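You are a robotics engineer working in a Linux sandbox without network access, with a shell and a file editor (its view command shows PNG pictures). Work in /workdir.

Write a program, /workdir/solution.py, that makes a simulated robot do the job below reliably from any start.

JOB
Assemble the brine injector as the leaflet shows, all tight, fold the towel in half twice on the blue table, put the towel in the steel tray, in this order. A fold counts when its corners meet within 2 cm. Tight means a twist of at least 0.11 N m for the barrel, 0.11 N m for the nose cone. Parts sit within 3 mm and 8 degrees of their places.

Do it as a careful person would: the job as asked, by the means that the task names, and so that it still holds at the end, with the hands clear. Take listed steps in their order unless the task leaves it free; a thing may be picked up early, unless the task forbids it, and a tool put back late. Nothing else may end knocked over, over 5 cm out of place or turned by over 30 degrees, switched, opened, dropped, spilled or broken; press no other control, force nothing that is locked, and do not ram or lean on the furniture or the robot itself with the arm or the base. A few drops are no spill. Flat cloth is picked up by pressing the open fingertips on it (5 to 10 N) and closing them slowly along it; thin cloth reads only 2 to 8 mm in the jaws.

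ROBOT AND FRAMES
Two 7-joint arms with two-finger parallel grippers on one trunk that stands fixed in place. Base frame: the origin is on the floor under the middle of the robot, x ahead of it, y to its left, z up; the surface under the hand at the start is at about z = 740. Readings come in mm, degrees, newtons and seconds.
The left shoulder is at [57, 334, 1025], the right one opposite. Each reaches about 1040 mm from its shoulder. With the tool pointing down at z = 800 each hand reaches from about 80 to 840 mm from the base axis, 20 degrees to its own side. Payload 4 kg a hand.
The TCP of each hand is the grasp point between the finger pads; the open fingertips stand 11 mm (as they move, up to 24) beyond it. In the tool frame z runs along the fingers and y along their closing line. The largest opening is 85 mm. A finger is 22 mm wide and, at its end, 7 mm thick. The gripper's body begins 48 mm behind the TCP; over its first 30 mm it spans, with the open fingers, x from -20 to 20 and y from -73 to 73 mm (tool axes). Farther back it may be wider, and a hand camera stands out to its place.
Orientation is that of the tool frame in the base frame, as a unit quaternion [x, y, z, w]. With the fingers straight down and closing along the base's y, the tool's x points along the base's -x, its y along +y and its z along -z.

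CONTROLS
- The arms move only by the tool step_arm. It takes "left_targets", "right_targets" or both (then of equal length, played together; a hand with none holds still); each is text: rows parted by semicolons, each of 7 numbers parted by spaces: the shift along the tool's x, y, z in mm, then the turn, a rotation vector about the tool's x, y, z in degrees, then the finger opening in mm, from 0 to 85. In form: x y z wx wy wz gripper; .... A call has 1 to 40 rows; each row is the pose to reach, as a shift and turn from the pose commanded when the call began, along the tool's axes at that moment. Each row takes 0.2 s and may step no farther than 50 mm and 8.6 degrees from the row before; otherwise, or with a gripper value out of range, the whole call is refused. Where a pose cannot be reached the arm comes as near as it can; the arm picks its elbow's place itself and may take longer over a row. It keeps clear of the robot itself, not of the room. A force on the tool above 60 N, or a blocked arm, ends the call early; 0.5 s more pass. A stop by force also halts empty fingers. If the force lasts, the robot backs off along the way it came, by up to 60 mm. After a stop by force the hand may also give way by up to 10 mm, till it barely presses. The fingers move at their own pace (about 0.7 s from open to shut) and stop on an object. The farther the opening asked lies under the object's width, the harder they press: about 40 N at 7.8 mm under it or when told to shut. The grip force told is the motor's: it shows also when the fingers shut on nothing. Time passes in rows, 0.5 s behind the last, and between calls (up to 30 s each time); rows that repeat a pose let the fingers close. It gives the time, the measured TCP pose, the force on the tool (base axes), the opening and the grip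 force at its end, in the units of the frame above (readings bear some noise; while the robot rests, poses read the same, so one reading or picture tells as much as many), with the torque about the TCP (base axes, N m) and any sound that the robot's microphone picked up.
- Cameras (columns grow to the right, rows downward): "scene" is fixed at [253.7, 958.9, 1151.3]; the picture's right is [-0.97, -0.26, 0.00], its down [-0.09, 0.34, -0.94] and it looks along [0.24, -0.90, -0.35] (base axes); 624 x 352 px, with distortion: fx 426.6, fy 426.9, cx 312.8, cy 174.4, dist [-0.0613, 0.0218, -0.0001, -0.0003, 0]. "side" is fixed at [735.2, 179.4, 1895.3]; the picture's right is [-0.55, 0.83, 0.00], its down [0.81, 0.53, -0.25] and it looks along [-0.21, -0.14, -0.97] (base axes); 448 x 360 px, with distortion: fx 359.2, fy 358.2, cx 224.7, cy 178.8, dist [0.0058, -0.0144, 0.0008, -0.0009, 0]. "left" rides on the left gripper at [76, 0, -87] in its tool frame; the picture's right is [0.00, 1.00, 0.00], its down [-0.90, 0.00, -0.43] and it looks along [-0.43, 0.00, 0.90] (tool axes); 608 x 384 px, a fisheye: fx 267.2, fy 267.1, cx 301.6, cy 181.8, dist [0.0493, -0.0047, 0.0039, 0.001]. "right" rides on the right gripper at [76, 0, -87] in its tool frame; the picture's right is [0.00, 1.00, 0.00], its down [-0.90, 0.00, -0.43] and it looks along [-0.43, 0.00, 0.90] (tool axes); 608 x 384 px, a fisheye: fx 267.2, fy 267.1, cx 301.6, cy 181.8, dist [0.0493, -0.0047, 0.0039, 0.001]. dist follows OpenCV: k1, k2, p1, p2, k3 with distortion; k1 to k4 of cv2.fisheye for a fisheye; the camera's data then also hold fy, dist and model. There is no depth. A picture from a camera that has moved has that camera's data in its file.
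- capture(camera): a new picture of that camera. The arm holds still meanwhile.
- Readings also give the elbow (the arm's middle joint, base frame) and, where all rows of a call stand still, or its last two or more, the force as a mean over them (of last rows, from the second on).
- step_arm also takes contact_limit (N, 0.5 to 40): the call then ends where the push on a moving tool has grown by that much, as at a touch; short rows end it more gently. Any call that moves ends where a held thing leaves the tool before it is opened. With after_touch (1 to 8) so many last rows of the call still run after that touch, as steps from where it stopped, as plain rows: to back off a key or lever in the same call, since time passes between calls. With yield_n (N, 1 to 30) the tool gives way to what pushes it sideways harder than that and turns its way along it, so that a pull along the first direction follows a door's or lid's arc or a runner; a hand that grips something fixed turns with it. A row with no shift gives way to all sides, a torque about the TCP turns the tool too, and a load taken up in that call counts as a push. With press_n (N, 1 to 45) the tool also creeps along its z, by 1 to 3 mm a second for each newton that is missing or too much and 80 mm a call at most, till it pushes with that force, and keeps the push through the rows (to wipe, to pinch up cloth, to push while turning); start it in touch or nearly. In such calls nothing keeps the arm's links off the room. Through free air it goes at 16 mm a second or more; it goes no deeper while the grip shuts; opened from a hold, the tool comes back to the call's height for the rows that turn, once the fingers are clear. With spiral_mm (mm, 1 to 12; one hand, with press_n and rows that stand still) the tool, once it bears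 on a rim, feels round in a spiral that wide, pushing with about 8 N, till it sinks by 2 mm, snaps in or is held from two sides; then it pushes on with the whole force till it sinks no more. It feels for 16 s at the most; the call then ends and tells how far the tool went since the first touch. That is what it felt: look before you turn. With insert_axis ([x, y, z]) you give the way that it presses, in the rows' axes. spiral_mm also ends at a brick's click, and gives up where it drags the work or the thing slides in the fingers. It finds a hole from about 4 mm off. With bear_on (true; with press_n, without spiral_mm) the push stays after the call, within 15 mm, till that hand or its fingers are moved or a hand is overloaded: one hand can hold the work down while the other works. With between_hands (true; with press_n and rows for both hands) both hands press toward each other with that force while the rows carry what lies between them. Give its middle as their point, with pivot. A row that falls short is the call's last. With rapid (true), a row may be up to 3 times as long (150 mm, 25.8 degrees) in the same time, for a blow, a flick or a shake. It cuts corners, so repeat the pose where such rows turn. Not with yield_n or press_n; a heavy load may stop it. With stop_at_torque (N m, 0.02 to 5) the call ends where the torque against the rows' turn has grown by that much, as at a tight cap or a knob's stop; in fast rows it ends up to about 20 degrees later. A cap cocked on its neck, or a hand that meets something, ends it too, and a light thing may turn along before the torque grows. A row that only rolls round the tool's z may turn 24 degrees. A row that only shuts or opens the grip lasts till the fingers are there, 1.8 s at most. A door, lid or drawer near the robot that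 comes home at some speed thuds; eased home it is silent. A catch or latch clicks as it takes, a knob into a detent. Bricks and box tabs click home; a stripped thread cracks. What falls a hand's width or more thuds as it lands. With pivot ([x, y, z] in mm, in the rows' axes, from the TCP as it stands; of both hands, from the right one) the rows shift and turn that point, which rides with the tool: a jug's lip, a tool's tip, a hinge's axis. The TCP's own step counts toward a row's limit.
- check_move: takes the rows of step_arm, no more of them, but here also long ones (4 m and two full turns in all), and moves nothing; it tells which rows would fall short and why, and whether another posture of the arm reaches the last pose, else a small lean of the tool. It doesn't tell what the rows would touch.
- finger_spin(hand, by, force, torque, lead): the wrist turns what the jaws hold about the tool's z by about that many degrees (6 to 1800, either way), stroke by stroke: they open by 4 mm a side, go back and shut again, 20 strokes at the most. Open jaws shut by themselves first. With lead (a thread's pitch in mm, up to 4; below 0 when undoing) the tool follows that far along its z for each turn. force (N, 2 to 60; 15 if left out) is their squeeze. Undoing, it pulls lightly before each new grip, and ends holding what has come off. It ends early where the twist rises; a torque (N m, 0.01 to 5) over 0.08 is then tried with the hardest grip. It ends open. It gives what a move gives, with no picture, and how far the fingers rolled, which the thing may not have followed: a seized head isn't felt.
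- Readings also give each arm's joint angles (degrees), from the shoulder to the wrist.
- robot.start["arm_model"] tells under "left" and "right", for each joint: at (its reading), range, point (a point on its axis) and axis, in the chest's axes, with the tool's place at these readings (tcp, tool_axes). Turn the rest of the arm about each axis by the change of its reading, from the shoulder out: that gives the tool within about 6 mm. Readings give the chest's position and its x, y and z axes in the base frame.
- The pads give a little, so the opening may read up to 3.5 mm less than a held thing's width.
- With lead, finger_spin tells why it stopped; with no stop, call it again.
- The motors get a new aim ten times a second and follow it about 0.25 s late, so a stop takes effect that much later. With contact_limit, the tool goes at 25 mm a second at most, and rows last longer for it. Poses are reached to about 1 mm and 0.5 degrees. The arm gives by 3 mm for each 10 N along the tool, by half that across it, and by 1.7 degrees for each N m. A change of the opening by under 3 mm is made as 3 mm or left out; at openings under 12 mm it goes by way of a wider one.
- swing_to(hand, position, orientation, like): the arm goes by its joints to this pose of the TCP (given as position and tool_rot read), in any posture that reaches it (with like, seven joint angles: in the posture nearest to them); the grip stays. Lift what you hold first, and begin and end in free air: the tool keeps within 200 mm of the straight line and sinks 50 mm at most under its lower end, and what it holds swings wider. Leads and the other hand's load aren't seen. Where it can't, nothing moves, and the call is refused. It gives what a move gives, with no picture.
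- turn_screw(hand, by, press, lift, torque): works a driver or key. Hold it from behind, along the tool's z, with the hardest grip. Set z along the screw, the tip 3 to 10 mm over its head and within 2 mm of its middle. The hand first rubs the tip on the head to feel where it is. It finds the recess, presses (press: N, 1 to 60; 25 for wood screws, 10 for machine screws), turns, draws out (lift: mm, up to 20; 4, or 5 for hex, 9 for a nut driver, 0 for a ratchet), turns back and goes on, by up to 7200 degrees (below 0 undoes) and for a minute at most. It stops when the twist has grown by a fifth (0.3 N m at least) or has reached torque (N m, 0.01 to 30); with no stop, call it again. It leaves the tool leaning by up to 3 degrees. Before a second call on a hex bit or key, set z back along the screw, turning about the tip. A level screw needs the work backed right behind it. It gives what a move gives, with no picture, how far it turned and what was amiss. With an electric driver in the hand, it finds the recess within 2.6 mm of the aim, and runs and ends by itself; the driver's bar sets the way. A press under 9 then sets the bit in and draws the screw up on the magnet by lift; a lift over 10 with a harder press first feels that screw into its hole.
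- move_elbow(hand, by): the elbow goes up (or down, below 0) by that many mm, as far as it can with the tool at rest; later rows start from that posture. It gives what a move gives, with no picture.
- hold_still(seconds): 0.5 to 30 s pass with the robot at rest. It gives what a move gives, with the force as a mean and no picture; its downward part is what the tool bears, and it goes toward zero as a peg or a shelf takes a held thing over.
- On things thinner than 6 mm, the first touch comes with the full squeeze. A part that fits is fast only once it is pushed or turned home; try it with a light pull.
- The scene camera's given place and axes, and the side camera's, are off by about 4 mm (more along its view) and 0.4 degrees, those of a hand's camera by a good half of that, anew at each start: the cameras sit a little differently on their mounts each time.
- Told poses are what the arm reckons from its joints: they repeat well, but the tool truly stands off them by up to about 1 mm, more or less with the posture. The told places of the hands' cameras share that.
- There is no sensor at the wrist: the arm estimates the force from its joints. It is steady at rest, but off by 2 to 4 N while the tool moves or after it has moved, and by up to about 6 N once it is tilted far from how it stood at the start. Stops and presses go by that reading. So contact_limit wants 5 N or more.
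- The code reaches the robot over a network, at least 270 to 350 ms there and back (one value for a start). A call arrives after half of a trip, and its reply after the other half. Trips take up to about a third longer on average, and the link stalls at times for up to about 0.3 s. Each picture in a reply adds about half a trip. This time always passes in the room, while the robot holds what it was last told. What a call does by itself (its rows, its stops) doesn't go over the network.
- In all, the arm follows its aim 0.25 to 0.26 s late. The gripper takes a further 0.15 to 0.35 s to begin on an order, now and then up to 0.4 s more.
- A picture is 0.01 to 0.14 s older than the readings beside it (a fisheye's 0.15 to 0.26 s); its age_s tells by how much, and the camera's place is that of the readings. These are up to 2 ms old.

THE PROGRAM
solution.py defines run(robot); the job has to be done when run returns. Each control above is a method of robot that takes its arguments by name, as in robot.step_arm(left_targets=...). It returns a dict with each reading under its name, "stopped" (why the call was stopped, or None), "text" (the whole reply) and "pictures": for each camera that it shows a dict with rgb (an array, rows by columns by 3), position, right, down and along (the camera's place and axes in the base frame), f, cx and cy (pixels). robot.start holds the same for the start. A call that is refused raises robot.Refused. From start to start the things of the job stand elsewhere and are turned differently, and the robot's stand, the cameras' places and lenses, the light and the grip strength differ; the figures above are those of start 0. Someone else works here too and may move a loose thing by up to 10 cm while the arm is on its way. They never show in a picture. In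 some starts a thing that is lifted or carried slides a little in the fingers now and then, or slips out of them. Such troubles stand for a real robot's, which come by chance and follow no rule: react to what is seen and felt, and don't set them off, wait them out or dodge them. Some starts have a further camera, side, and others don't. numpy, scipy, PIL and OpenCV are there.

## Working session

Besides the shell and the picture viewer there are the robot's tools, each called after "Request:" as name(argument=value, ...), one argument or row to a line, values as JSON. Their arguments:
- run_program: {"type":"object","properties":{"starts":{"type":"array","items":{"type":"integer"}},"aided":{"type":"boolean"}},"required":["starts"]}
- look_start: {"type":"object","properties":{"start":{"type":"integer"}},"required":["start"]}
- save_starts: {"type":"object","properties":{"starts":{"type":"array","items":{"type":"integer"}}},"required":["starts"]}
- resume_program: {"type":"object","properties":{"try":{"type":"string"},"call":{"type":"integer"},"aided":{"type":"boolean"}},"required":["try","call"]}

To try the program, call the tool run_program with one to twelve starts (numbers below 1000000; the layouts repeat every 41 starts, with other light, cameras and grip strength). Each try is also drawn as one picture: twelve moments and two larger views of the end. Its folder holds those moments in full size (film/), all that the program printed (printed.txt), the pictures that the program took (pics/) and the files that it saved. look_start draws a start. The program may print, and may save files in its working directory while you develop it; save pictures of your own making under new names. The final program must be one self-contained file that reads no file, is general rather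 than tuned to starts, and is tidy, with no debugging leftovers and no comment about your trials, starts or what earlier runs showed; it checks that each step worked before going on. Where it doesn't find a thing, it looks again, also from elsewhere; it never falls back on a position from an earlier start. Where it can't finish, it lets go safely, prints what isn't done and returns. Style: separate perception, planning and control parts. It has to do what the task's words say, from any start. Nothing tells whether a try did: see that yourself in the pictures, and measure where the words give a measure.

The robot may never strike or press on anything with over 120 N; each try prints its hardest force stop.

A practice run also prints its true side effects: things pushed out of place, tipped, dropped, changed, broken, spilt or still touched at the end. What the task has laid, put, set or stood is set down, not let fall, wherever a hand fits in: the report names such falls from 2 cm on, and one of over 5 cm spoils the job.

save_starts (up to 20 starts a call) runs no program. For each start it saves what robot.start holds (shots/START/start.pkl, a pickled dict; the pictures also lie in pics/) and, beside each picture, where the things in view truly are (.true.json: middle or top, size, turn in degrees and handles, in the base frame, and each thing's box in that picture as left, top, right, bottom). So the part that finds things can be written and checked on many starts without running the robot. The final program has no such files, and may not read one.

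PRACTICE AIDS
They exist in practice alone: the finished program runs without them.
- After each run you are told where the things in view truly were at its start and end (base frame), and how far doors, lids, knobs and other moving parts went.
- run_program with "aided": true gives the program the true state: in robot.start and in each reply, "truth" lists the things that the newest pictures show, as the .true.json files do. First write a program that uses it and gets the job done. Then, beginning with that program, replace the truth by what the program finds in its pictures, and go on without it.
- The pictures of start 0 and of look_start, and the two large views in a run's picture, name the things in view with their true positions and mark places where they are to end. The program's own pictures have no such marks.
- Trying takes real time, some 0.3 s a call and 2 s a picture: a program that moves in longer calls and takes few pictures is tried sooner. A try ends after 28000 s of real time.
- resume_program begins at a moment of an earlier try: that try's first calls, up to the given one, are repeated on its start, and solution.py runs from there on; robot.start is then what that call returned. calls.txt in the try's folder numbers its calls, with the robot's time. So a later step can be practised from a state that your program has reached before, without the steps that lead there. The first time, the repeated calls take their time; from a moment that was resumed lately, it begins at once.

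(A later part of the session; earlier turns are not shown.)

```bash
cd /workdir && wc -l src/* exp/* tools/* && ls runs
```

```text
   101 src/a_geom.py
    85 src/b_kin.py
   100 src/c_shapes.py
   103 src/c_things.py
   157 src/d_view.py
   183 src/e_fit.py
   125 src/f_furniture.py
   235 src/g_parts.py
   188 src/g_towel.py
   274 src/h_plan.py
   290 src/h_plan2.py
   218 src/h_plan3.py
   190 src/i_control.py
   147 src/j_scout.py
   256 src/k_assembly.py
    99 src/l_towel.py
    19 src/m_job.py
    49 exp/base0.py
    60 exp/dbg.py
    24 exp/e1.py
    45 exp/e2.py
    45 exp/e3.py
    49 exp/e4.py
   164 exp/e5.py
   106 exp/e6.py
    46 exp/e7.py
    78 exp/e8.py
    30 exp/e9.py
     2 exp/which.py
     4 tools/build.sh
   112 tools/common.py
    50 tools/fake.py
     3 tools/ls.sh
     4 tools/lv.sh
    18 tools/mont.py
    10 tools/moves.py
     4 tools/par.sh
    10 tools/times.py
    18 tools/truth.py
  3701 total
002_start11
003_start0
003_start10
003_start2
003_start8
004_start11
005_start0
005_start10
005_start12
005_start14
005_start16
005_start19
005_start2
005_start3
005_start4
005_start5
005_start7
005_start9
006_start0
006_start1
006_start17
007_start0
007_start1
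007_start10
007_start12
007_start5
007_start7
010_start0
010_start1
010_start10
010_start12
010_start14
010_start16
010_start19
010_start2
010_start3
010_start5
010_start7
010_start9
```

```bash
cd /workdir && cat src/k_assembly.py
```

```text
# ---------------------------------------------------------------------------
# Control: the injector
# ---------------------------------------------------------------------------

class Assembly:
    """Builds the injector part by part. The left hand works; the right one lends its camera."""

    HOVER = 9.0  # over its mouth, where a held part is looked at
    TORQUE, LEAD = 0.2, 1.5

    def __init__(self, rig, scout):
        self.rig, self.scout, self.things = rig, scout, rig.things
        self.hand, self.helper = rig.arms
        self.loose = list(PARTS)

    def run(self):
        for part in PARTS:
            if level_under(self.things[part.name].middle, self.things) > TABLE_Z + 11:
                self.persist(part, "aside")
        for part in PARTS:
            self.persist(part, "seat")
            self.loose.remove(part)

    def persist(self, part, aim):
        """Move things till this part has been put on its seat, or aside."""
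        for _ in range(10):
            try:
                step = self.approach(part, aim == "seat")
                self.carry_out(step)
                if (step.part, step.kind) == (part, aim):
                    return
            except Trouble as trouble:
                if any(arm.load for arm in self.rig.arms):
                    raise
                print(f"At the {part.name}: {trouble}")
        raise Failure(f"the {part.name} could not be fitted")

    def reach(self, arm, stop, opening, ahead):
        """Go to a (pose, joints); the helper gives way where it has to, its camera still turned to the stand."""
        poses, costs = self.rig.aside(self.rig.other(arm), stop[0].p)
        if arm is self.hand:
            places = lattice((-60, -120), (-300, -380, -460), (210, 280), (-75, -90, -105, -120))
            poses = [Pose(self.things["stand"].pose.p + place[:3], down(place[3], -65)) for place in places] + poses
            costs = np.append(np.abs(places - places[1]).sum(1) / 150, costs + 5)
        self.rig.lead(arm, [stop], opening, (poses, costs), ahead, stay=True)

    def next_step(self, part, final):
        for missing in self.loose:
            if missing.name not in self.things:
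                self.scout.hunt(missing, self.hand.pose.p)
        for arm in self.rig.arms:
            step = plan_step(self.rig.planner, arm, part, self.loose, final and arm is self.hand)
            if step:
                return step
        first = self.scout.close_look(self.hand, part, self.hand.pose)
        self.scout.confirm(part, [first, self.scout.close_look(self.hand, part, self.hand.pose)])
        raise Trouble(f"no hand can get at the {part.name}")

    def approach(self, part, final):
        """Plan the next step, and bring the hand in front of what it is to move, as just seen."""
        near_views = {}
        for _ in range(6):
            step = self.next_step(part, final)
            if step.part not in near_views:
                near_views[step.part] = self.scout.close_look(step.arm, step.part, step.pick.back)
            self.reach(step.arm, step.pick.stops[1], step.pick.opening, step.pick.stops)
            if not self.scout.confirm(step.part, [near_views[step.part], self.rig.look(step.arm)]):
                del near_views[step.part]
                continue
            planned, step.pick.part = step.pick.part, matched(step.part, step.pick.part, self.things[step.part.name].pose)
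            middles = [pose @ step.part.shape.middle for pose in (planned, step.pick.part)]
            if norm(middles[1] - middles[0]) < 3.5 and planned.gap(step.pick.part)[1] < 7:
                return step
        raise Trouble(f"the {part.name} does not stay in its place")

    def carry_out(self, step):
        if step.kind == "push":
            return self.push_along(step)
        self.take(step)
        try:
            return self.fit(step.part, step.place) if step.kind == "seat" else self.set_down(step, step.place)
        except Trouble:
            if step.arm.load:
                rest = self.access_now(step.arm, step.pick.hold, rest_station(self.rig.planner, step.arm, step.part))
                self.set_down(step, rest or step.pick)
            raise

    def push_along(self, step):
        rig, arm, shift = self.rig, step.arm, step.place.part.p - step.pick.part.p
        if rig.creep(arm, step.pick.tool) and norm(arm.pose.p - step.pick.tool.p) > 3:
            rig.line(arm, step.pick.back, step=10)
            raise Trouble(f"the fingers did not get behind the {step.part.name}")
        rig.feel(arm, arm.pose.shifted(shift + 4 * unit(shift)), 2.5, 12)
        self.things[step.part.name] = step.part.at(step.place.part)
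        clear = arm.pose.shifted(-3 * unit(shift))
        rig.line(arm, clear, clear.shifted(step.place.lift * Z), step=10)

    def take(self, step):
        rig, arm, pick = self.rig, step.arm, step.pick
        if norm(arm.pose.p - pick.back.p) > 2:
            rig.line(arm, pick.back, rest=0)
        if not rig.creep(arm, pick.tool) or norm(arm.pose.p - pick.tool.p) < 3:
            rig.set_opening(arm, 0)
            if -4 < arm.width - pick.hold.width < 3:
                del self.things[step.part.name]
                arm.load = step.part.at(pick.hold.tool.inverse())
                rig.line(arm, arm.pose.shifted(pick.lift * Z), step=8, rest=0)
                return
        self.release(arm, pick)
        raise Trouble(f"the hand got no hold of the {step.part.name}")

    def release(self, arm, access):
        arm.load = None
        self.rig.set_opening(arm, access.opening, 4)
        self.rig.line(arm, arm.pose @ Pose(-access.hold.backoff * Z), step=10)

    def set_down(self, step, place):
        self.reach(step.arm, place.stops[2], 0, place.stops)
        self.rig.creep(step.arm, place.tool.shifted(-5 * Z), 12)
        self.things[step.part.name] = step.part.at(place.part)
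        self.release(step.arm, place)

    @staticmethod
    def access_now(arm, hold, station):
        """The access to a station with the hold that the hand truly has, or None."""
        accesses, _ = plan_transfer([dataclasses.replace(hold, tool=arm.load.pose.inverse())], [station])
        return accesses and accesses[0]

    def watch_places(self, part, place, variety):
        """Poses from which the helper sees a part enter, square to the working hand's view."""
        held = place.part.shifted((part.depth + self.HOVER) * Z)
        tool = held @ place.hold.tool
        places = lattice((235, 275, 320), range(-150, -29, 15), (-85, -72, -60))
        poses = [viewpoint(held.p, distance, down(*angles), 15) for distance, *angles in places]
        points = np.concatenate([held @ part.shape.samples(15)[::3], held.p + 4 * Lathe.CIRCLE[::6]])
        screens = [Body(hand_shape(place.hold.width), tool), self.things["stand"], self.things["leaflet"]]
        own = unit((tool @ CAMERA.p - held.p) * [1, 1, 0])
        costs = [6 * unseen(points, pose, screens) + 1.5 * (unit((pose.p - held.p) * [1, 1, 0]) @ own) ** 2 for pose in poses]
        return poses, costs + places @ vec(1 / 50, 0, 1 / 30) + variety * self.rig.chance.random(len(poses))

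    def stand_views(self, part, hiding=()):
        return StandViews([self.rig.look(arm) for arm in self.rig.arms], self.things, part.bearer, hiding)

    def fit(self, part, place):
        """Put the held part on its seat and make it fast."""
        rig, hand = self.rig, self.hand
        for attempt in range(4):
            rig.lead(hand, place.stops[2:], 0, self.watch_places(part, place, attempt), place.stops)
            mouth, clicks = self.line_up(part, place), rig.clicks
            if mouth is None:
                place = self.access_now(hand, place.hold, seat_station(rig.planner, hand, part))
                if place is None:
                    raise Trouble(f"the {part.name} has slid too far in the fingers")
            elif self.insert(part, mouth):
                break
        else:
            raise Trouble(f"the {part.name} does not go on")
        if part.joint == "push":
            self.press_home(part, clicks)
        self.release(hand, place)
        seat = mouth.shifted((part.seat - part.entry) * Z)
        if part.joint == "screw":
            self.screw(part, seat)
        self.check(part, seat)

    def bring(self, pose, step, limit=6.0):
        """Move the held part to a pose; tells whether something was touched on the way."""
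        return self.rig.feel(self.hand, pose @ self.hand.load.pose.inverse(), step, limit)

    def line_up(self, part, place):
        """Bring the held part close over what takes it. Returns the pose in which it enters, or None if it has slid."""
        hand, mouth = self.hand, place.part.shifted(part.depth * Z)
        for _ in range(3):
            if self.bring(mouth.shifted(self.HOVER * Z), 5, 8):
                self.rig.line(hand, hand.pose.shifted(self.HOVER * Z))
            seen = self.stand_views(part)
            held, support = seen.held(part, hand.pose @ hand.load.pose, hand.pose)
            if support < 0.3:
                raise Trouble(f"the {part.name} is not to be seen in the fingers")
            hand.load, mouth = part.at(hand.pose.inverse() @ held.pose), Pose(seen.mouth(part), mouth.R)
            if max(place.hold.tool.gap(hand.load.pose.inverse())) > 5:
                return None
            if norm((mouth.p - held.pose.p)[:2]) < 2.5 and mouth.gap(held.pose)[1] < 2.5:
                break
        return mouth

    def insert(self, part, mouth):
        """Lower the held part through its mouth on to its seat; tells whether it got there. If not, it is lifted out."""
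        rig, hand, leeway = self.rig, self.hand, 12 if part.slide else 4.5

        def height():
            return (hand.pose @ hand.load.pose).p[2] - mouth.p[2]

        for level, step in ((5.5, 1.5), (2.5, 1.5), (-5, 1), (8 - part.depth, 4), (-part.depth - 6 * (not part.slide), 1.2)):
            if level > height() - 1 or not self.bring(mouth.shifted(level * Z), step, 5.5 + step / 2):
                continue
            caught = height()
            if caught > leeway - part.depth:
                rig.play({hand: [(hand.pose, 0)] * 2}, press_n=8, spiral_mm=3.5, insert_axis=(-hand.pose.R[2]).tolist())
                mouth = Pose(vec(*(hand.pose @ hand.load.pose).p[:2], mouth.p[2]), mouth.R)
            if height() < leeway - part.depth:
                return True
            if height() > caught - 2:
                break
        if part.slide and height() < leeway - part.depth:
            return True
        rig.line(hand, hand.pose.shifted((self.HOVER - height()) * Z), step=5)
        return False

    def press_home(self, part, clicks):
        """Press the held part ever harder till it clicks."""
        for force in (18, 28, 38):
            if self.rig.clicks > clicks:
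                return
            self.rig.feel(self.hand, self.hand.pose.shifted(-(3 + force / 3) * Z), 1.2, force)
        if self.rig.clicks == clicks:
            print(f"The {part.name} was pressed with {force} N, but no click was heard")

    def screw(self, part, seat):
        """Take a part that sits on its thread from above, and turn it till it is tight."""
        rig, hand = self.rig, self.hand
        self.things[part.name] = part.at(seat.shifted(2 * Z))
        access, turned = plan_spin(rig.planner, hand, part, self.things[part.name].pose), 0.0
        if access is None:
            raise Failure(f"the hand can't get over the {part.name}")
        rolls = [(access.tool @ Pose(np.zeros(3), turn(Z, roll)), access.joints[0]) for roll in range(0, 360, 45)]
        rig.lead(hand, access.stops[1:2], access.opening, self.watch_places(part, access, 0), rolls, stay=True)
        rig.creep(hand, access.tool)
        for _ in range(6):
            rolled, stopped = self.spin(720, self.TORQUE)
            turned += rolled
            if stopped and turned < 300:
                self.spin(-turned - 120, 0.5)
                turned = 0.0
            elif stopped and rolled < 20:
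                break
        rig.line(hand, hand.pose.shifted(access.hold.backoff * Z).turned(from_rotvec(access.lean)), step=10)
        if not stopped or not turned:
            raise Trouble(f"the {part.name} does not come tight")
        del self.things[part.name]

    def spin(self, angle, torque):
        """Turn what lies between the fingers. Returns by how much, and whether the twist rose to this torque."""
        stopped = self.rig.call("finger_spin", hand=self.hand.name, by=angle, force=15, torque=torque, lead=math.copysign(self.LEAD, angle))
        self.hand.opening = min(self.hand.width, 85)
        return float(re.search(r"fingers rolled: -?([\d.]+)", self.rig.reply["text"])[1]), "twist" in str(stopped)

    def check(self, part, seat):
        """See where the part has come to rest. One that has clicked or come tight needs no further proof."""
        body, support = self.stand_views(part, [part.at(seat)]).seated(part, seat)
        if support > 0.3 or part.joint != "loose":
            self.things[part.name] = part.at(body.pose if support > 0.3 else seat)
        if part.joint == "loose" and (support <= 0.3 or body.pose.p[2] > seat.p[2] + 3):
            raise Trouble(f"the {part.name} is not on its seat")
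```

```bash
cd /workdir && cat src/i_control.py
```

```text
# ---------------------------------------------------------------------------
# Control: moves and pictures
# ---------------------------------------------------------------------------

class Trouble(Exception):
    """A step did not go as planned; it may be tried again."""


class Failure(Exception):
    """The job can't go on."""


class Rig:
    """The robot, with its two arms and what is known of the things round it."""

    def __init__(self, robot):
        self.robot, self.reply = robot, robot.start
        self.left, self.right = self.arms = Arm(robot.start, "left"), Arm(robot.start, "right")
        self.things = {"table": TABLE}
        self.planner = Planner(self.arms, self.things)
        self.table_colours, self.clicks = {}, 0
        self.chance = np.random.default_rng(0)

    def call(self, control, **arguments):
        """Use one of the robot's controls. Returns why it was stopped, or None."""
        try:
            self.reply = getattr(self.robot, control)(**arguments)
        except self.robot.Refused as refusal:
            raise Trouble(f"{control} was refused: {refusal}") from None
        self.clicks += "click" in self.reply["text"]
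        for arm in self.arms:
            arm.read(self.reply)
        for arm in self.arms:
            if arm.load and (arm.width < 2 or "left the tool" in str(self.reply["stopped"])):
                arm.load = None
                raise Trouble(f"the {arm.name} hand lost what it held")
        return self.reply["stopped"]

    def view(self, arm, picture):
        view = View(picture, self.table_colours.get(arm.name))
        self.table_colours.setdefault(arm.name, view.table_colour)
        view.pose = view.pose @ arm.mount
        view.hiding = [Body(hand_shape(a.width), a.pose) for a in self.arms]
        return view

    def look(self, arm):
        return self.view(arm, self.robot.capture(camera=arm.name)["pictures"][arm.name])

    @contextlib.contextmanager
    def avoiding(self, body):
        """Keep the arms out of a room whose contents are not known yet."""
        self.things["unknown"] = body
        try:
            yield
        finally:
            del self.things["unknown"]

    @staticmethod
    def rows(arm, track):
        steps = [(arm.pose.inverse() @ pose, opening) for pose, opening in track]
        return "; ".join(" ".join(f"{value:.2f}" for value in (*step.p, *rotvec(step.R), opening)) for step, opening in steps)

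    def play(self, tracks, **options):
        """Run rows of (pose, opening), given for each arm that moves. Returns why they were stopped, or None."""
        for first in range(0, len(next(iter(tracks.values()))), 40):
            targets = {}
            for arm, track in tracks.items():
                targets[arm.name + "_targets"] = self.rows(arm, track[first:first + 40])
                arm.opening = track[first:first + 40][-1][1]
            stopped = self.call("step_arm", **targets, **options)
            if stopped:
                return stopped
        return None

    def in_reach(self, tracks):
        targets = {arm.name + "_targets": self.rows(arm, track[::-math.ceil(len(track) / 40)][::-1]) for arm, track in tracks.items()}
        try:
            text = self.robot.check_move(**targets)["text"]
        except self.robot.Refused:
            return False
        return "every row is in reach" in text and "fall short" not in text

    def glide(self, ways, openings):
        """Run each arm through its rows of (pose, joints), if they are in reach; tells whether it was done."""
        tracks = {arm: [(pose, openings.get(arm, arm.opening) if i > len(way) - 4 else arm.opening)
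                        for i, (pose, _) in enumerate(way + way[-1:])] for arm, way in ways.items()}
        if not self.in_reach(tracks):
            return False
        stopped = self.play(tracks)
        if stopped:
            raise Trouble(f"an arm was stopped on its way: {stopped}")
        return all(max(arm.pose.gap(way[-1][0])) < 5 for arm, way in ways.items())

    def follow(self, paths, step=35.0, rest=1, **options):
        """Move each arm on straight lines through the poses of its path, all in the same time."""
        paths = {arm: [arm.pose, *path] for arm, path in paths.items()}
        counts = paces(paths.values(), step, 7.5)
        return self.play({arm: [(pose, arm.opening) for pose in through(path, counts) + path[-1:] * rest]
                          for arm, path in paths.items()}, **options)

    def line(self, arm, *path, **options):
        return self.follow({arm: path}, **options)

    def feel(self, arm, goal, step=1.5, limit=6.0):
        """Move slowly towards the goal; tells whether something was touched on the way."""
        return bool(self.line(arm, goal, step=step, rest=0, contact_limit=limit))

    def creep(self, arm, goal, slow=8.0):
        """The same over a longer way, only the last of it slowly."""
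        return self.feel(arm, goal.shifted(slow * unit(arm.pose.p - goal.p)), 5, 8) or self.feel(arm, goal)

    def set_opening(self, arm, opening, pace=85.0):
        count = max(1, math.ceil(abs(opening - arm.width) / pace))
        self.play({arm: [(arm.pose, value) for value in np.linspace(min(arm.width, 85), opening, count + 1)[1:]]})

    def travel(self, arm, goal, opening):
        """Go through free air to a (pose, joints), round whatever is known to stand in the way."""
        stops, before = self.planner.route(arm, *goal), arm.pose
        if stops is None:
            raise Trouble(f"the {arm.name} arm has no clear way to {goal[0].p.round()}")
        rows = self.planner.rows_for(arm, stops)
        if rows and self.glide({arm: rows}, {arm: opening}):
            return
        for pose, joints in stops if arm.pose is before else self.planner.route(arm, *goal) or [goal]:
            if max(arm.pose.gap(pose)) > 0.3 and self.call(
                    "swing_to", hand=arm.name, position=pose.p.tolist(), like=joints.tolist(),
                    orientation=Rotation.from_matrix(pose.R).as_quat().tolist()):
                raise Trouble(f"the {arm.name} arm was stopped on its way: {self.reply['stopped']}")
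        if abs(opening - arm.opening) > 2:
            self.set_opening(arm, opening)

    def travel_both(self, goals, openings):
        """Take both arms to their (pose, joints), at once or in an order that leaves each a way; tells whether there was one."""
        rows = self.planner.rows_for_both(goals)
        if rows and self.glide(rows, openings):
            return True
        for first, second in itertools.permutations(self.arms):
            if self.planner.route(first, *goals[first]):
                with first.imagined(*goals[first]):
                    possible = self.planner.route(second, *goals[second])
                if possible:
                    for arm in (first, second):
                        self.travel(arm, goals[arm], openings.get(arm, arm.opening))
                    return True
        return False

    def other(self, arm):
        return self.right if arm is self.left else self.left

    def choices(self, arm, poses, costs=0.0):
        """The cheapest few of these poses as (pose, joints), wherever the other arm is now."""
        return Planner([arm], self.things).choices(arm, poses, costs)

    def lead(self, arm, goals, opening, places, ahead=(), stay=False):
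        """Take an arm to the first of these (pose, joints) that it gets to, and the other to one of its places.

        The places, poses with their costs, keep clear of the stops ahead too. With stay it moves only if it has to."""
        other = self.other(arm)
        for goal in goals:
            with arm.imagined(*goal, ahead):
                free = stay and apart(arm.claimed()[None], other.claimed()[None])[0] > 25
            if free and self.planner.route(arm, *goal):
                return self.travel(arm, goal, opening)
            with arm.imagined(*goal, ahead):
                spots = self.planner.choices(other, *places, 25)
            if any(self.travel_both({arm: goal, other: spot}, {arm: opening}) for spot in spots):
                return None
        raise Trouble(f"the {arm.name} arm has no way to where it is needed")

    def aside(self, arm, spot):
        """Places for an idle arm, out of the way to a spot and out of its picture."""
        side, yaw = arm.kinematics.outward, bearing(-arm.pose.R[:, 0] + arm.pose.R[:, 2])
        places = lattice((-90, -170, -260), (350, 420, 500), (1060, 1110), range(-90, 91, 30))
        x, y = np.clip(spot[0], 420, 560), side * np.clip(side * spot[1], -330, 200)
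        poses = [Pose(vec(x + dx, y + side * dy, z), down(yaw + dyaw)) for dx, dy, z, dyaw in places]
        return poses, np.abs(places - places[3]).sum(1) / 150

    def let_go(self):
        """Lower whatever is still held till it bears on something, open the fingers and raise them."""
        for arm in self.arms:
            with contextlib.suppress(Trouble):
                if arm.opening == 0 and arm.width > 0.9:
                    self.feel(arm, arm.pose.shifted((TABLE_Z + 25 - arm.pose.p[2]) * Z), 4)
                    arm.load = None
                    self.set_opening(arm, min(arm.width + 12, 85), 4)
                if arm.pose.p[2] < TABLE_Z + 280:
                    drawn_back = arm.pose @ Pose(-45 * Z)
                    self.line(arm, drawn_back, drawn_back.shifted(60 * Z), step=5, contact_limit=10)
```

```bash
cd /workdir && cat src/a_geom.py src/b_kin.py src/c_shapes.py src/c_things.py
```

```text
import contextlib
import copy
import dataclasses
import functools
import itertools
import math
import re

import cv2
import numpy as np
from scipy import ndimage, spatial
from scipy.spatial.transform import Rotation

# ---------------------------------------------------------------------------
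# Geometry (millimetres and degrees throughout)
# ---------------------------------------------------------------------------

X, Y, Z = np.eye(3)


def vec(*values):
    return np.array(values, float)


def unit(v):
    v = np.asarray(v, float)
    return v / max(np.linalg.norm(v), 1e-12)


def norm(v):
    return float(np.linalg.norm(v))


def wrap(angle, period=360.0):
    return (angle + period / 2) % period - period / 2


def heading(angle):
    """The level unit vector at this angle from the base's x."""
    return vec(math.cos(math.radians(angle)), math.sin(math.radians(angle)), 0)


def bearing(v):
    return math.degrees(math.atan2(v[1], v[0]))


def turn(axis, angle):
    return Rotation.from_rotvec(unit(axis) * math.radians(angle)).as_matrix()


def rotvec(R):
    return Rotation.from_matrix(R).as_rotvec(degrees=True)


def from_rotvec(w):
    return Rotation.from_rotvec(np.asarray(w, float), degrees=True).as_matrix()


def angle_between(a, b):
    return math.degrees(math.acos(np.clip(unit(a) @ unit(b), -1, 1)))


def align(a, b):
    """The least rotation that takes direction a to direction b."""
    axis = np.cross(unit(a), unit(b))
    return np.eye(3) if norm(axis) < 1e-9 else turn(axis, angle_between(a, b))


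def down(yaw=0.0, pitch=0.0):
    """Tool orientation: fingers down, the camera looking towards yaw; pitch swings the fingers that way."""
    return turn(Z, yaw) @ turn(Y, -pitch) @ np.diag([-1.0, 1.0, -1.0])


class Pose:
    def __init__(self, p, R=None):
        self.p = np.array(p, float)
        self.R = np.eye(3) if R is None else np.array(R, float)

    def __matmul__(self, other):
        if isinstance(other, Pose):
            return Pose(self.p + self.R @ other.p, self.R @ other.R)
        return np.asarray(other, float) @ self.R.T + self.p

    def inverse(self):
        return Pose(-self.R.T @ self.p, self.R.T)

    def shifted(self, shift):
        return Pose(self.p + shift, self.R)

    def turned(self, R, about=None):
        about = self.p if about is None else about
        return Pose(about + R @ (self.p - about), R @ self.R)

    def towards(self, other, share):
        w = rotvec(self.R.T @ other.R)
        return Pose(self.p + share * (other.p - self.p), self.R @ from_rotvec(share * w))

    def gap(self, other):
        """Distance and angle to another pose."""
        return norm(other.p - self.p), norm(rotvec(self.R.T @ other.R))


def turns(axes, angles):
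    """Rotation matrices for arrays of unit axes and angles."""
    return Rotation.from_rotvec(axes * np.asarray(angles, float)[..., None], degrees=True).as_matrix()


def signed_angles(a, b, axis):
    return np.degrees(np.arctan2((np.cross(a, b) * axis).sum(-1), (a * b).sum(-1)))


def units(v):
    return v / np.maximum(np.linalg.norm(v, axis=-1, keepdims=True), 1e-9)


class Kinematics:
    """One arm: shoulder, elbow and wrist, with the elbow free to swivel."""

    SWIVELS = np.arange(-100.0, 101.0, 5.0)

    def __init__(self, start, name):
        model = start["arm_model"][name]
        chest = Pose(start["chest position"], Rotation.from_matrix(np.array(start["chest axes"]).T).as_matrix())
        self.at = np.array(model["at"], float)
        self.limits = np.array(model["range"], float)
        self.points = chest @ model["point"]
        self.axes = units(np.array(model["axis"], float) @ chest.R.T)
        self.tool = chest @ Pose(model["tcp"], Rotation.from_matrix(np.array(model["tool_axes"]).T).as_matrix())
        shoulder, elbow, wrist = self.points[[1, 3, 5]]
        self.shoulder = vec(*self.points[0, :2], shoulder[2])
        self.outward = np.sign(shoulder[1])
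        self.upper, self.fore, self.hand = norm(elbow - shoulder), norm(wrist - elbow), norm(self.tool.p - wrist)
        links = [Z, unit(elbow - shoulder), unit(wrist - elbow), self.tool.R[:, 2]]
        self.senses = np.ones(7)
        self.senses[::2] = [np.sign(self.axes[2 * i] @ links[i]) for i in range(4)]
        bends = np.sign(self.at[1::2])
        self.senses[1::2] = bends * [np.sign(self.axes[2 * i + 1] @ np.cross(links[i], links[i + 1])) for i in range(3)]
        self.zero = np.zeros(7)
        self.zero = self.at - self._angles(*(v[None] for v in links[1:3]), self.tool.R[None], bends)[0]

    def _angles(self, upper, fore, R, bends):
        """Joint angles from the directions of the links and the way (1 or -1) that shoulder, elbow and wrist bend."""
        links = [Z, upper, fore, R[..., 2] + 0 * fore]
        hinges = [bend * units(np.cross(*pair)) for bend, pair in zip(bends, itertools.pairwise(links))]
        hand = links[3]
        angles = [signed_angles(Y, hinges[0], Z), signed_angles(Z, upper, hinges[0]),
                  signed_angles(hinges[0], hinges[1], upper), signed_angles(upper, fore, hinges[1]),
                  signed_angles(hinges[1], hinges[2], fore), signed_angles(fore, hand, hinges[2]),
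                  signed_angles(hinges[2], R[..., 1], hand)]
        return wrap(np.stack(angles, -1) * self.senses + self.zero)

    def forward(self, joints):
        """Tool positions, tool orientations and the (shoulder, elbow, wrist) points for rows of joint angles."""
        joints = np.atleast_2d(joints)
        R, p = np.tile(np.eye(3), (len(joints), 1, 1)), np.zeros((len(joints), 3))
        skeleton = []
        for i in range(7):
            if i % 2:
                skeleton.append(R @ self.points[i] + p)
            step = turns(self.axes[i], joints[:, i] - self.at[i])
            p = p + np.einsum("nij,nj->ni", R, self.points[i] - step @ self.points[i])
            R = R @ step
        return R @ self.tool.p + p, R @ self.tool.R, np.stack(skeleton, 1)

    def postures(self, poses):
        """For each pose, the joint angles of all swivels and both wrist flips, and what each costs (inf: no such)."""
        R = np.array([pose.R for pose in poses])[:, None]
        reach = np.array([pose.p for pose in poses]) - self.hand * R[:, 0, :, 2] - self.shoulder
        span = np.linalg.norm(reach, axis=-1, keepdims=True)
        along = reach / span
        aside = units(np.cross(Z, along))
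        above = np.cross(along, aside)
        lead = (self.upper ** 2 - self.fore ** 2 + span ** 2) / (2 * span)
        radius = np.sqrt(np.maximum(self.upper ** 2 - lead ** 2, 1.0))
        swivel = np.radians(self.SWIVELS)[None, :, None]
        elbow = (lead * along)[:, None] + radius[:, None] * (
            np.cos(swivel) * above[:, None] + np.sin(swivel) * self.outward * aside[:, None])
        upper, fore = units(elbow), units(reach[:, None] - elbow)
        joints = np.concatenate([self._angles(upper, fore, R, (1, 1, flip)) for flip in (1, -1)], 1)
        room = np.minimum(joints - self.limits[:, 0], self.limits[:, 1] - joints)
        cost = (np.maximum(1 - (room - 3) / vec(25, 20, 25, 25, 35, 14, 25), 0) ** 2).sum(-1) * 3
        cost += ((np.tile(self.SWIVELS, 2) - 15) / 45) ** 2
        cost += 3 * np.maximum(1 - np.abs(joints[..., 5]) / 30, 0) ** 2 + 2.5 * (joints[..., 5] < 0)
        cost += 2 * np.maximum(1 - joints[..., 1] / 15, 0) ** 2
        cost[(room.min(-1) < 3) | (span > self.upper + self.fore - 4)] = np.inf
        return joints, cost


def spaced(low, high, step):
    """Evenly spaced values from low to high, at most a step apart."""
    return np.linspace(low, high, int(math.ceil(abs(high - low) / step)) + 1)


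def lattice(*axes):
    return np.stack(np.meshgrid(*axes, indexing="ij"), -1).reshape(-1, len(axes)).astype(float)


class Box:
    colour = None

    def __init__(self, low, high):
        self.low, self.high = np.minimum(low, high).astype(float), np.maximum(low, high).astype(float)
        self.vertices = lattice(*zip(self.low, self.high))
        self.skin = lattice(*np.linspace(self.low, self.high, 5).T)

    def distance(self, points):
        q = np.abs(points - (self.low + self.high) / 2) - (self.high - self.low) / 2
        return np.linalg.norm(np.maximum(q, 0), axis=-1) + np.minimum(q.max(-1), 0)

    def samples(self, step):
        return lattice(*(spaced(low, high, step) for low, high in zip(self.low, self.high)))


class Lathe:
    """A convex solid of revolution about z, given by (radius, height) rings."""

    CIRCLE = np.array([heading(a) for a in np.arange(0, 360, 7.5)])

    def __init__(self, *rings, at=(0.0, 0.0), colour=None):
        self.colour = colour
        self.radii, self.heights = np.array(rings, float).T
        self.at = vec(*at, 0)
        self.vertices = self.skin = np.concatenate([self.at + r * self.CIRCLE + z * Z for r, z in rings])

    def distance(self, points):
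        q = points - self.at
        radial = np.hypot(q[..., 0], q[..., 1]) - np.interp(q[..., 2], self.heights, self.radii)
        axial = np.maximum(self.heights[0] - q[..., 2], q[..., 2] - self.heights[-1])
        return np.hypot(np.maximum(radial, 0), np.maximum(axial, 0)) + np.minimum(np.maximum(radial, axial), 0)

    def samples(self, step):
        return np.concatenate([self.at + np.interp(z, self.heights, self.radii) * self.CIRCLE[::6] + z * Z
                               for z in spaced(self.heights[0], self.heights[-1], step)])


class Heap:
    """A convex solid that tapers upwards from a level outline."""

    colour = None

    def __init__(self, ring, height):
        self.vertices = self.skin = np.concatenate([ring, 0.7 * ring + 0.3 * ring.mean(0) + height * Z])
        self.planes = spatial.ConvexHull(self.vertices).equations

    def distance(self, points):
        return (points @ self.planes[:, :3].T + self.planes[:, 3]).max(-1)


class Shape:
    """A union of convex pieces."""

    def __init__(self, *pieces):
        self.pieces = pieces
        self.vertices = np.concatenate([piece.vertices for piece in pieces])
        low, high = self.vertices.min(0), self.vertices.max(0)
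        self.middle, self.height = (low + high) / 2, high[2]
        self.extent = np.linalg.norm(self.vertices - self.middle, axis=1).max()

    def distance(self, points):
        return np.min([piece.distance(points) for piece in self.pieces], axis=0)

    def samples(self, step=10.0):
        return np.concatenate([piece.samples(step) for piece in self.pieces])


class Body:
    """A shape at a pose. With play (three mm, three degrees, in the axes of frame) a fit may correct the pose."""

    def __init__(self, shape, pose, play=(0,) * 6, frame=None, colour=None):
        self.shape, self.pose, self.colour = shape, pose, colour
        self.play = np.array(play, float)
        self.frame = frame or Pose(pose @ shape.middle)

    @property
    def middle(self):
        return self.pose @ self.shape.middle

    @property
    def axis(self):
        return self.pose.R[:, 2]

    def distance(self, points):
        return self.shape.distance(self.pose.inverse() @ points)

    def at(self, pose, play=(0,) * 6, frame=None):
        return Body(self.shape, pose, play, frame, self.colour)


# ---------------------------------------------------------------------------
# The hand and the things of the job. Parts are given upright, as assembled, with z = 0 at their lower end.
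# ---------------------------------------------------------------------------

TABLE_Z = 740.0
CAMERA = Pose(vec(76, 0, -87), turn(Y, -25.73) @ turn(Z, 90))


def fingertip(opening):
    """How far the fingertips stand beyond the TCP."""
    return math.sqrt(57.15 ** 2 - (opening / 2 - 5.4) ** 2) - 32.5


def hand_shape(opening):
    """The parts of a hand that can hide things from a camera."""
    half, tip = opening / 2, fingertip(opening)
    sides = [box for s in (-1, 1) for box in (
        Box((-11.5, s * half, tip - 38), (11.5, s * (half + 7.5), tip + 0.5)),
        Box((-9.5, s * half, tip - 38), (9.5, s * (half + 13), tip - 6)),
        Box((-19, s * half, tip - 62), (19, s * (half + 34), tip - 35)))]
    return Shape(*sides, Box((-20, -45, -100), (20, 45, -47)), Lathe((45, -310), (40, -100)),
                 Box((62, -20, -118), (100, 20, -92)))


def on_table(x, y, yaw=0.0):
    return Pose(vec(x, y, TABLE_Z), turn(Z, yaw))


TABLE = Body(Shape(Box((-1500, -1500, -200), (1500, 1500, 0))), on_table(0, 0))
TABLE_TOP = Shape(Box((-350, -625, -1), (350, 625, 0)))
STAND = Shape(Box((-70, -55, 0), (40, 55, 12)),
              *(Box((8.6 * i, 22 * j, 12), (16.1 * i, 42 * j, 82.5)) for i in (-1, 1) for j in (-1, 1)),
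              *(Box((-8.6, 29 * j, 12), (8.6, 42 * j, 22)) for j in (-1, 1)), Lathe((3.2, 12), (3.2, 20), at=(-52, 0)))
BOARD = Shape(Box((-155, -60, 0), (155, 60, 10)))
BOARD_PEGS = Shape(*(Lathe((2.8, 10), (2.8, top), at=at) for at, top in (((0, -33), 19), ((0, 33), 31), ((-60, 33), 23))),
                   *(Box((125 + 9 * s, -28, 10), (125 + 14 * s, 28, 18)) for s in (-1, 1)))
TRAY = Shape(Box((-127, -107, 0), (127, 107, 4)), *(Box((123 * s, -107, 0), (127 * s, 107, 25)) for s in (-1, 1)),
             *(Box((-127, 103 * s, 0), (127, 107 * s, 25)) for s in (-1, 1)))
LEAFLET_LEAN = turn(Y, -63)
LEAFLET = Shape(Box((0, -212, -4), (298, 212, 2)))


@dataclasses.dataclass(frozen=True)
class Grip:
    """A stretch along a part's z that the pads may hold."""

    low: float
    high: float
    width: float
    wing: float = 0.0  # how far out along the part's y it lies; there the pads close along x only


@dataclasses.dataclass(eq=False)
class Part:
    name: str
    colour: str
    pieces: tuple
    grips: tuple
    seat: float  # height of its lower end over the table, once assembled
    entry: float  # the same, where it first meets what takes it
    bearer: str  # the thing that takes it
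    joint: str = "loose"  # or "push", "screw"
    place: float = 0.0  # along the stand's x
    slide: float = 0.0  # the last of its way, where no hand fits in
    bore: float = 0.0  # radius of a blind hole in the lower end
    either_way_up: bool = False
    wings: bool = False  # it has a side, along its y, that has to line up with the forks
    holder: tuple = ()  # where the drying board has a holder for it
    least_score: float = 0.42  # of a match that counts as seeing it

    def __post_init__(self):
        self.shape = Shape(*self.pieces)
        self.depth = self.entry - self.seat - self.slide

    def at(self, pose, play=(0,) * 6, frame=None):
        return Body(self.shape, pose, play, frame, self.colour)


PLUNGER = Part("plunger", "black", (Box((-8, -28, 0), (8, 28, 16)), Lathe((4, 16), (4, 119), colour="steel")),
               (Grip(70, 119, 8),), 12, 83, "stand", wings=True, holder=(125, 0), least_score=0.27)
COLLAR = Part("dose collar", "purple", (Lathe((10.5, 0), (10.5, 14)),),
              (Grip(0, 14, 21),), 28, 131, "plunger", slide=26, either_way_up=True)
SPRING = Part("return spring", "steel", (Lathe((6.3, 0), (6.3, 28)),),
              (Grip(0, 28, 13.5),), 42, 131, "plunger", slide=5, either_way_up=True, least_score=0.38)
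CAP = Part("winged cap", "red", (Lathe((18, 0), (18, 7)), Lathe((13.3, 7), (13.3, 15)),
                                 Box((-7.5, 18, 0), (7.5, 40, 15)), Box((-7.5, -18, 0), (7.5, -40, 15))),
           (Grip(0, 7, 36), Grip(0, 15, 15, 31), Grip(0, 15, 15, -31)), 70, 131, "plunger", wings=True)
PISTON = Part("piston", "yellow", (Lathe((13, 0), (13, 16.5), (10, 19)),),
              (Grip(0, 16.5, 26),), 119, 131, "plunger", "push", bore=4)
BARREL = Part("barrel", "steel", (Lathe((16.5, 0), (16.5, 80)),),
              (Grip(0, 80, 33),), 77, 138, "piston", "screw", either_way_up=True, least_score=0.18)
CONE = Part("nose cone", "green", (Lathe((20.5, 0), (20.5, 15.5), (4.5, 23)), Lathe((3.6, 23), (3.6, 32))),
            (Grip(0, 15.5, 41),), 145, 157, "barrel", "screw")
NEEDLE = Part("needle", "brass", (Lathe((7, 0), (7, 17.5), (3, 20)), Lathe((1.9, 20), (1.9, 62), colour="steel")),
              (Grip(0, 17.5, 14),), 168, 177, "nose cone", "push", holder=(60, -33))
GUARD = Part("needle guard", "orange", (Lathe((7, 0), (7, 51.5), (6, 53)),),
             (Grip(0, 51.5, 14),), 183, 231, "needle", "push", bore=4)
NOZZLE = Part("wide nozzle", "black", (Lathe((7.5, 0), (7.5, 20)), Lathe((3.5, 20), (3.5, 40))),
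              (Grip(0, 20, 15), Grip(23, 40, 7)), 12, 20, "stand", "push", place=-52)
PARTS = (PLUNGER, COLLAR, SPRING, CAP, PISTON, BARREL, CONE, NEEDLE, GUARD, NOZZLE)
PART_NAMED = {part.name: part for part in PARTS}
```

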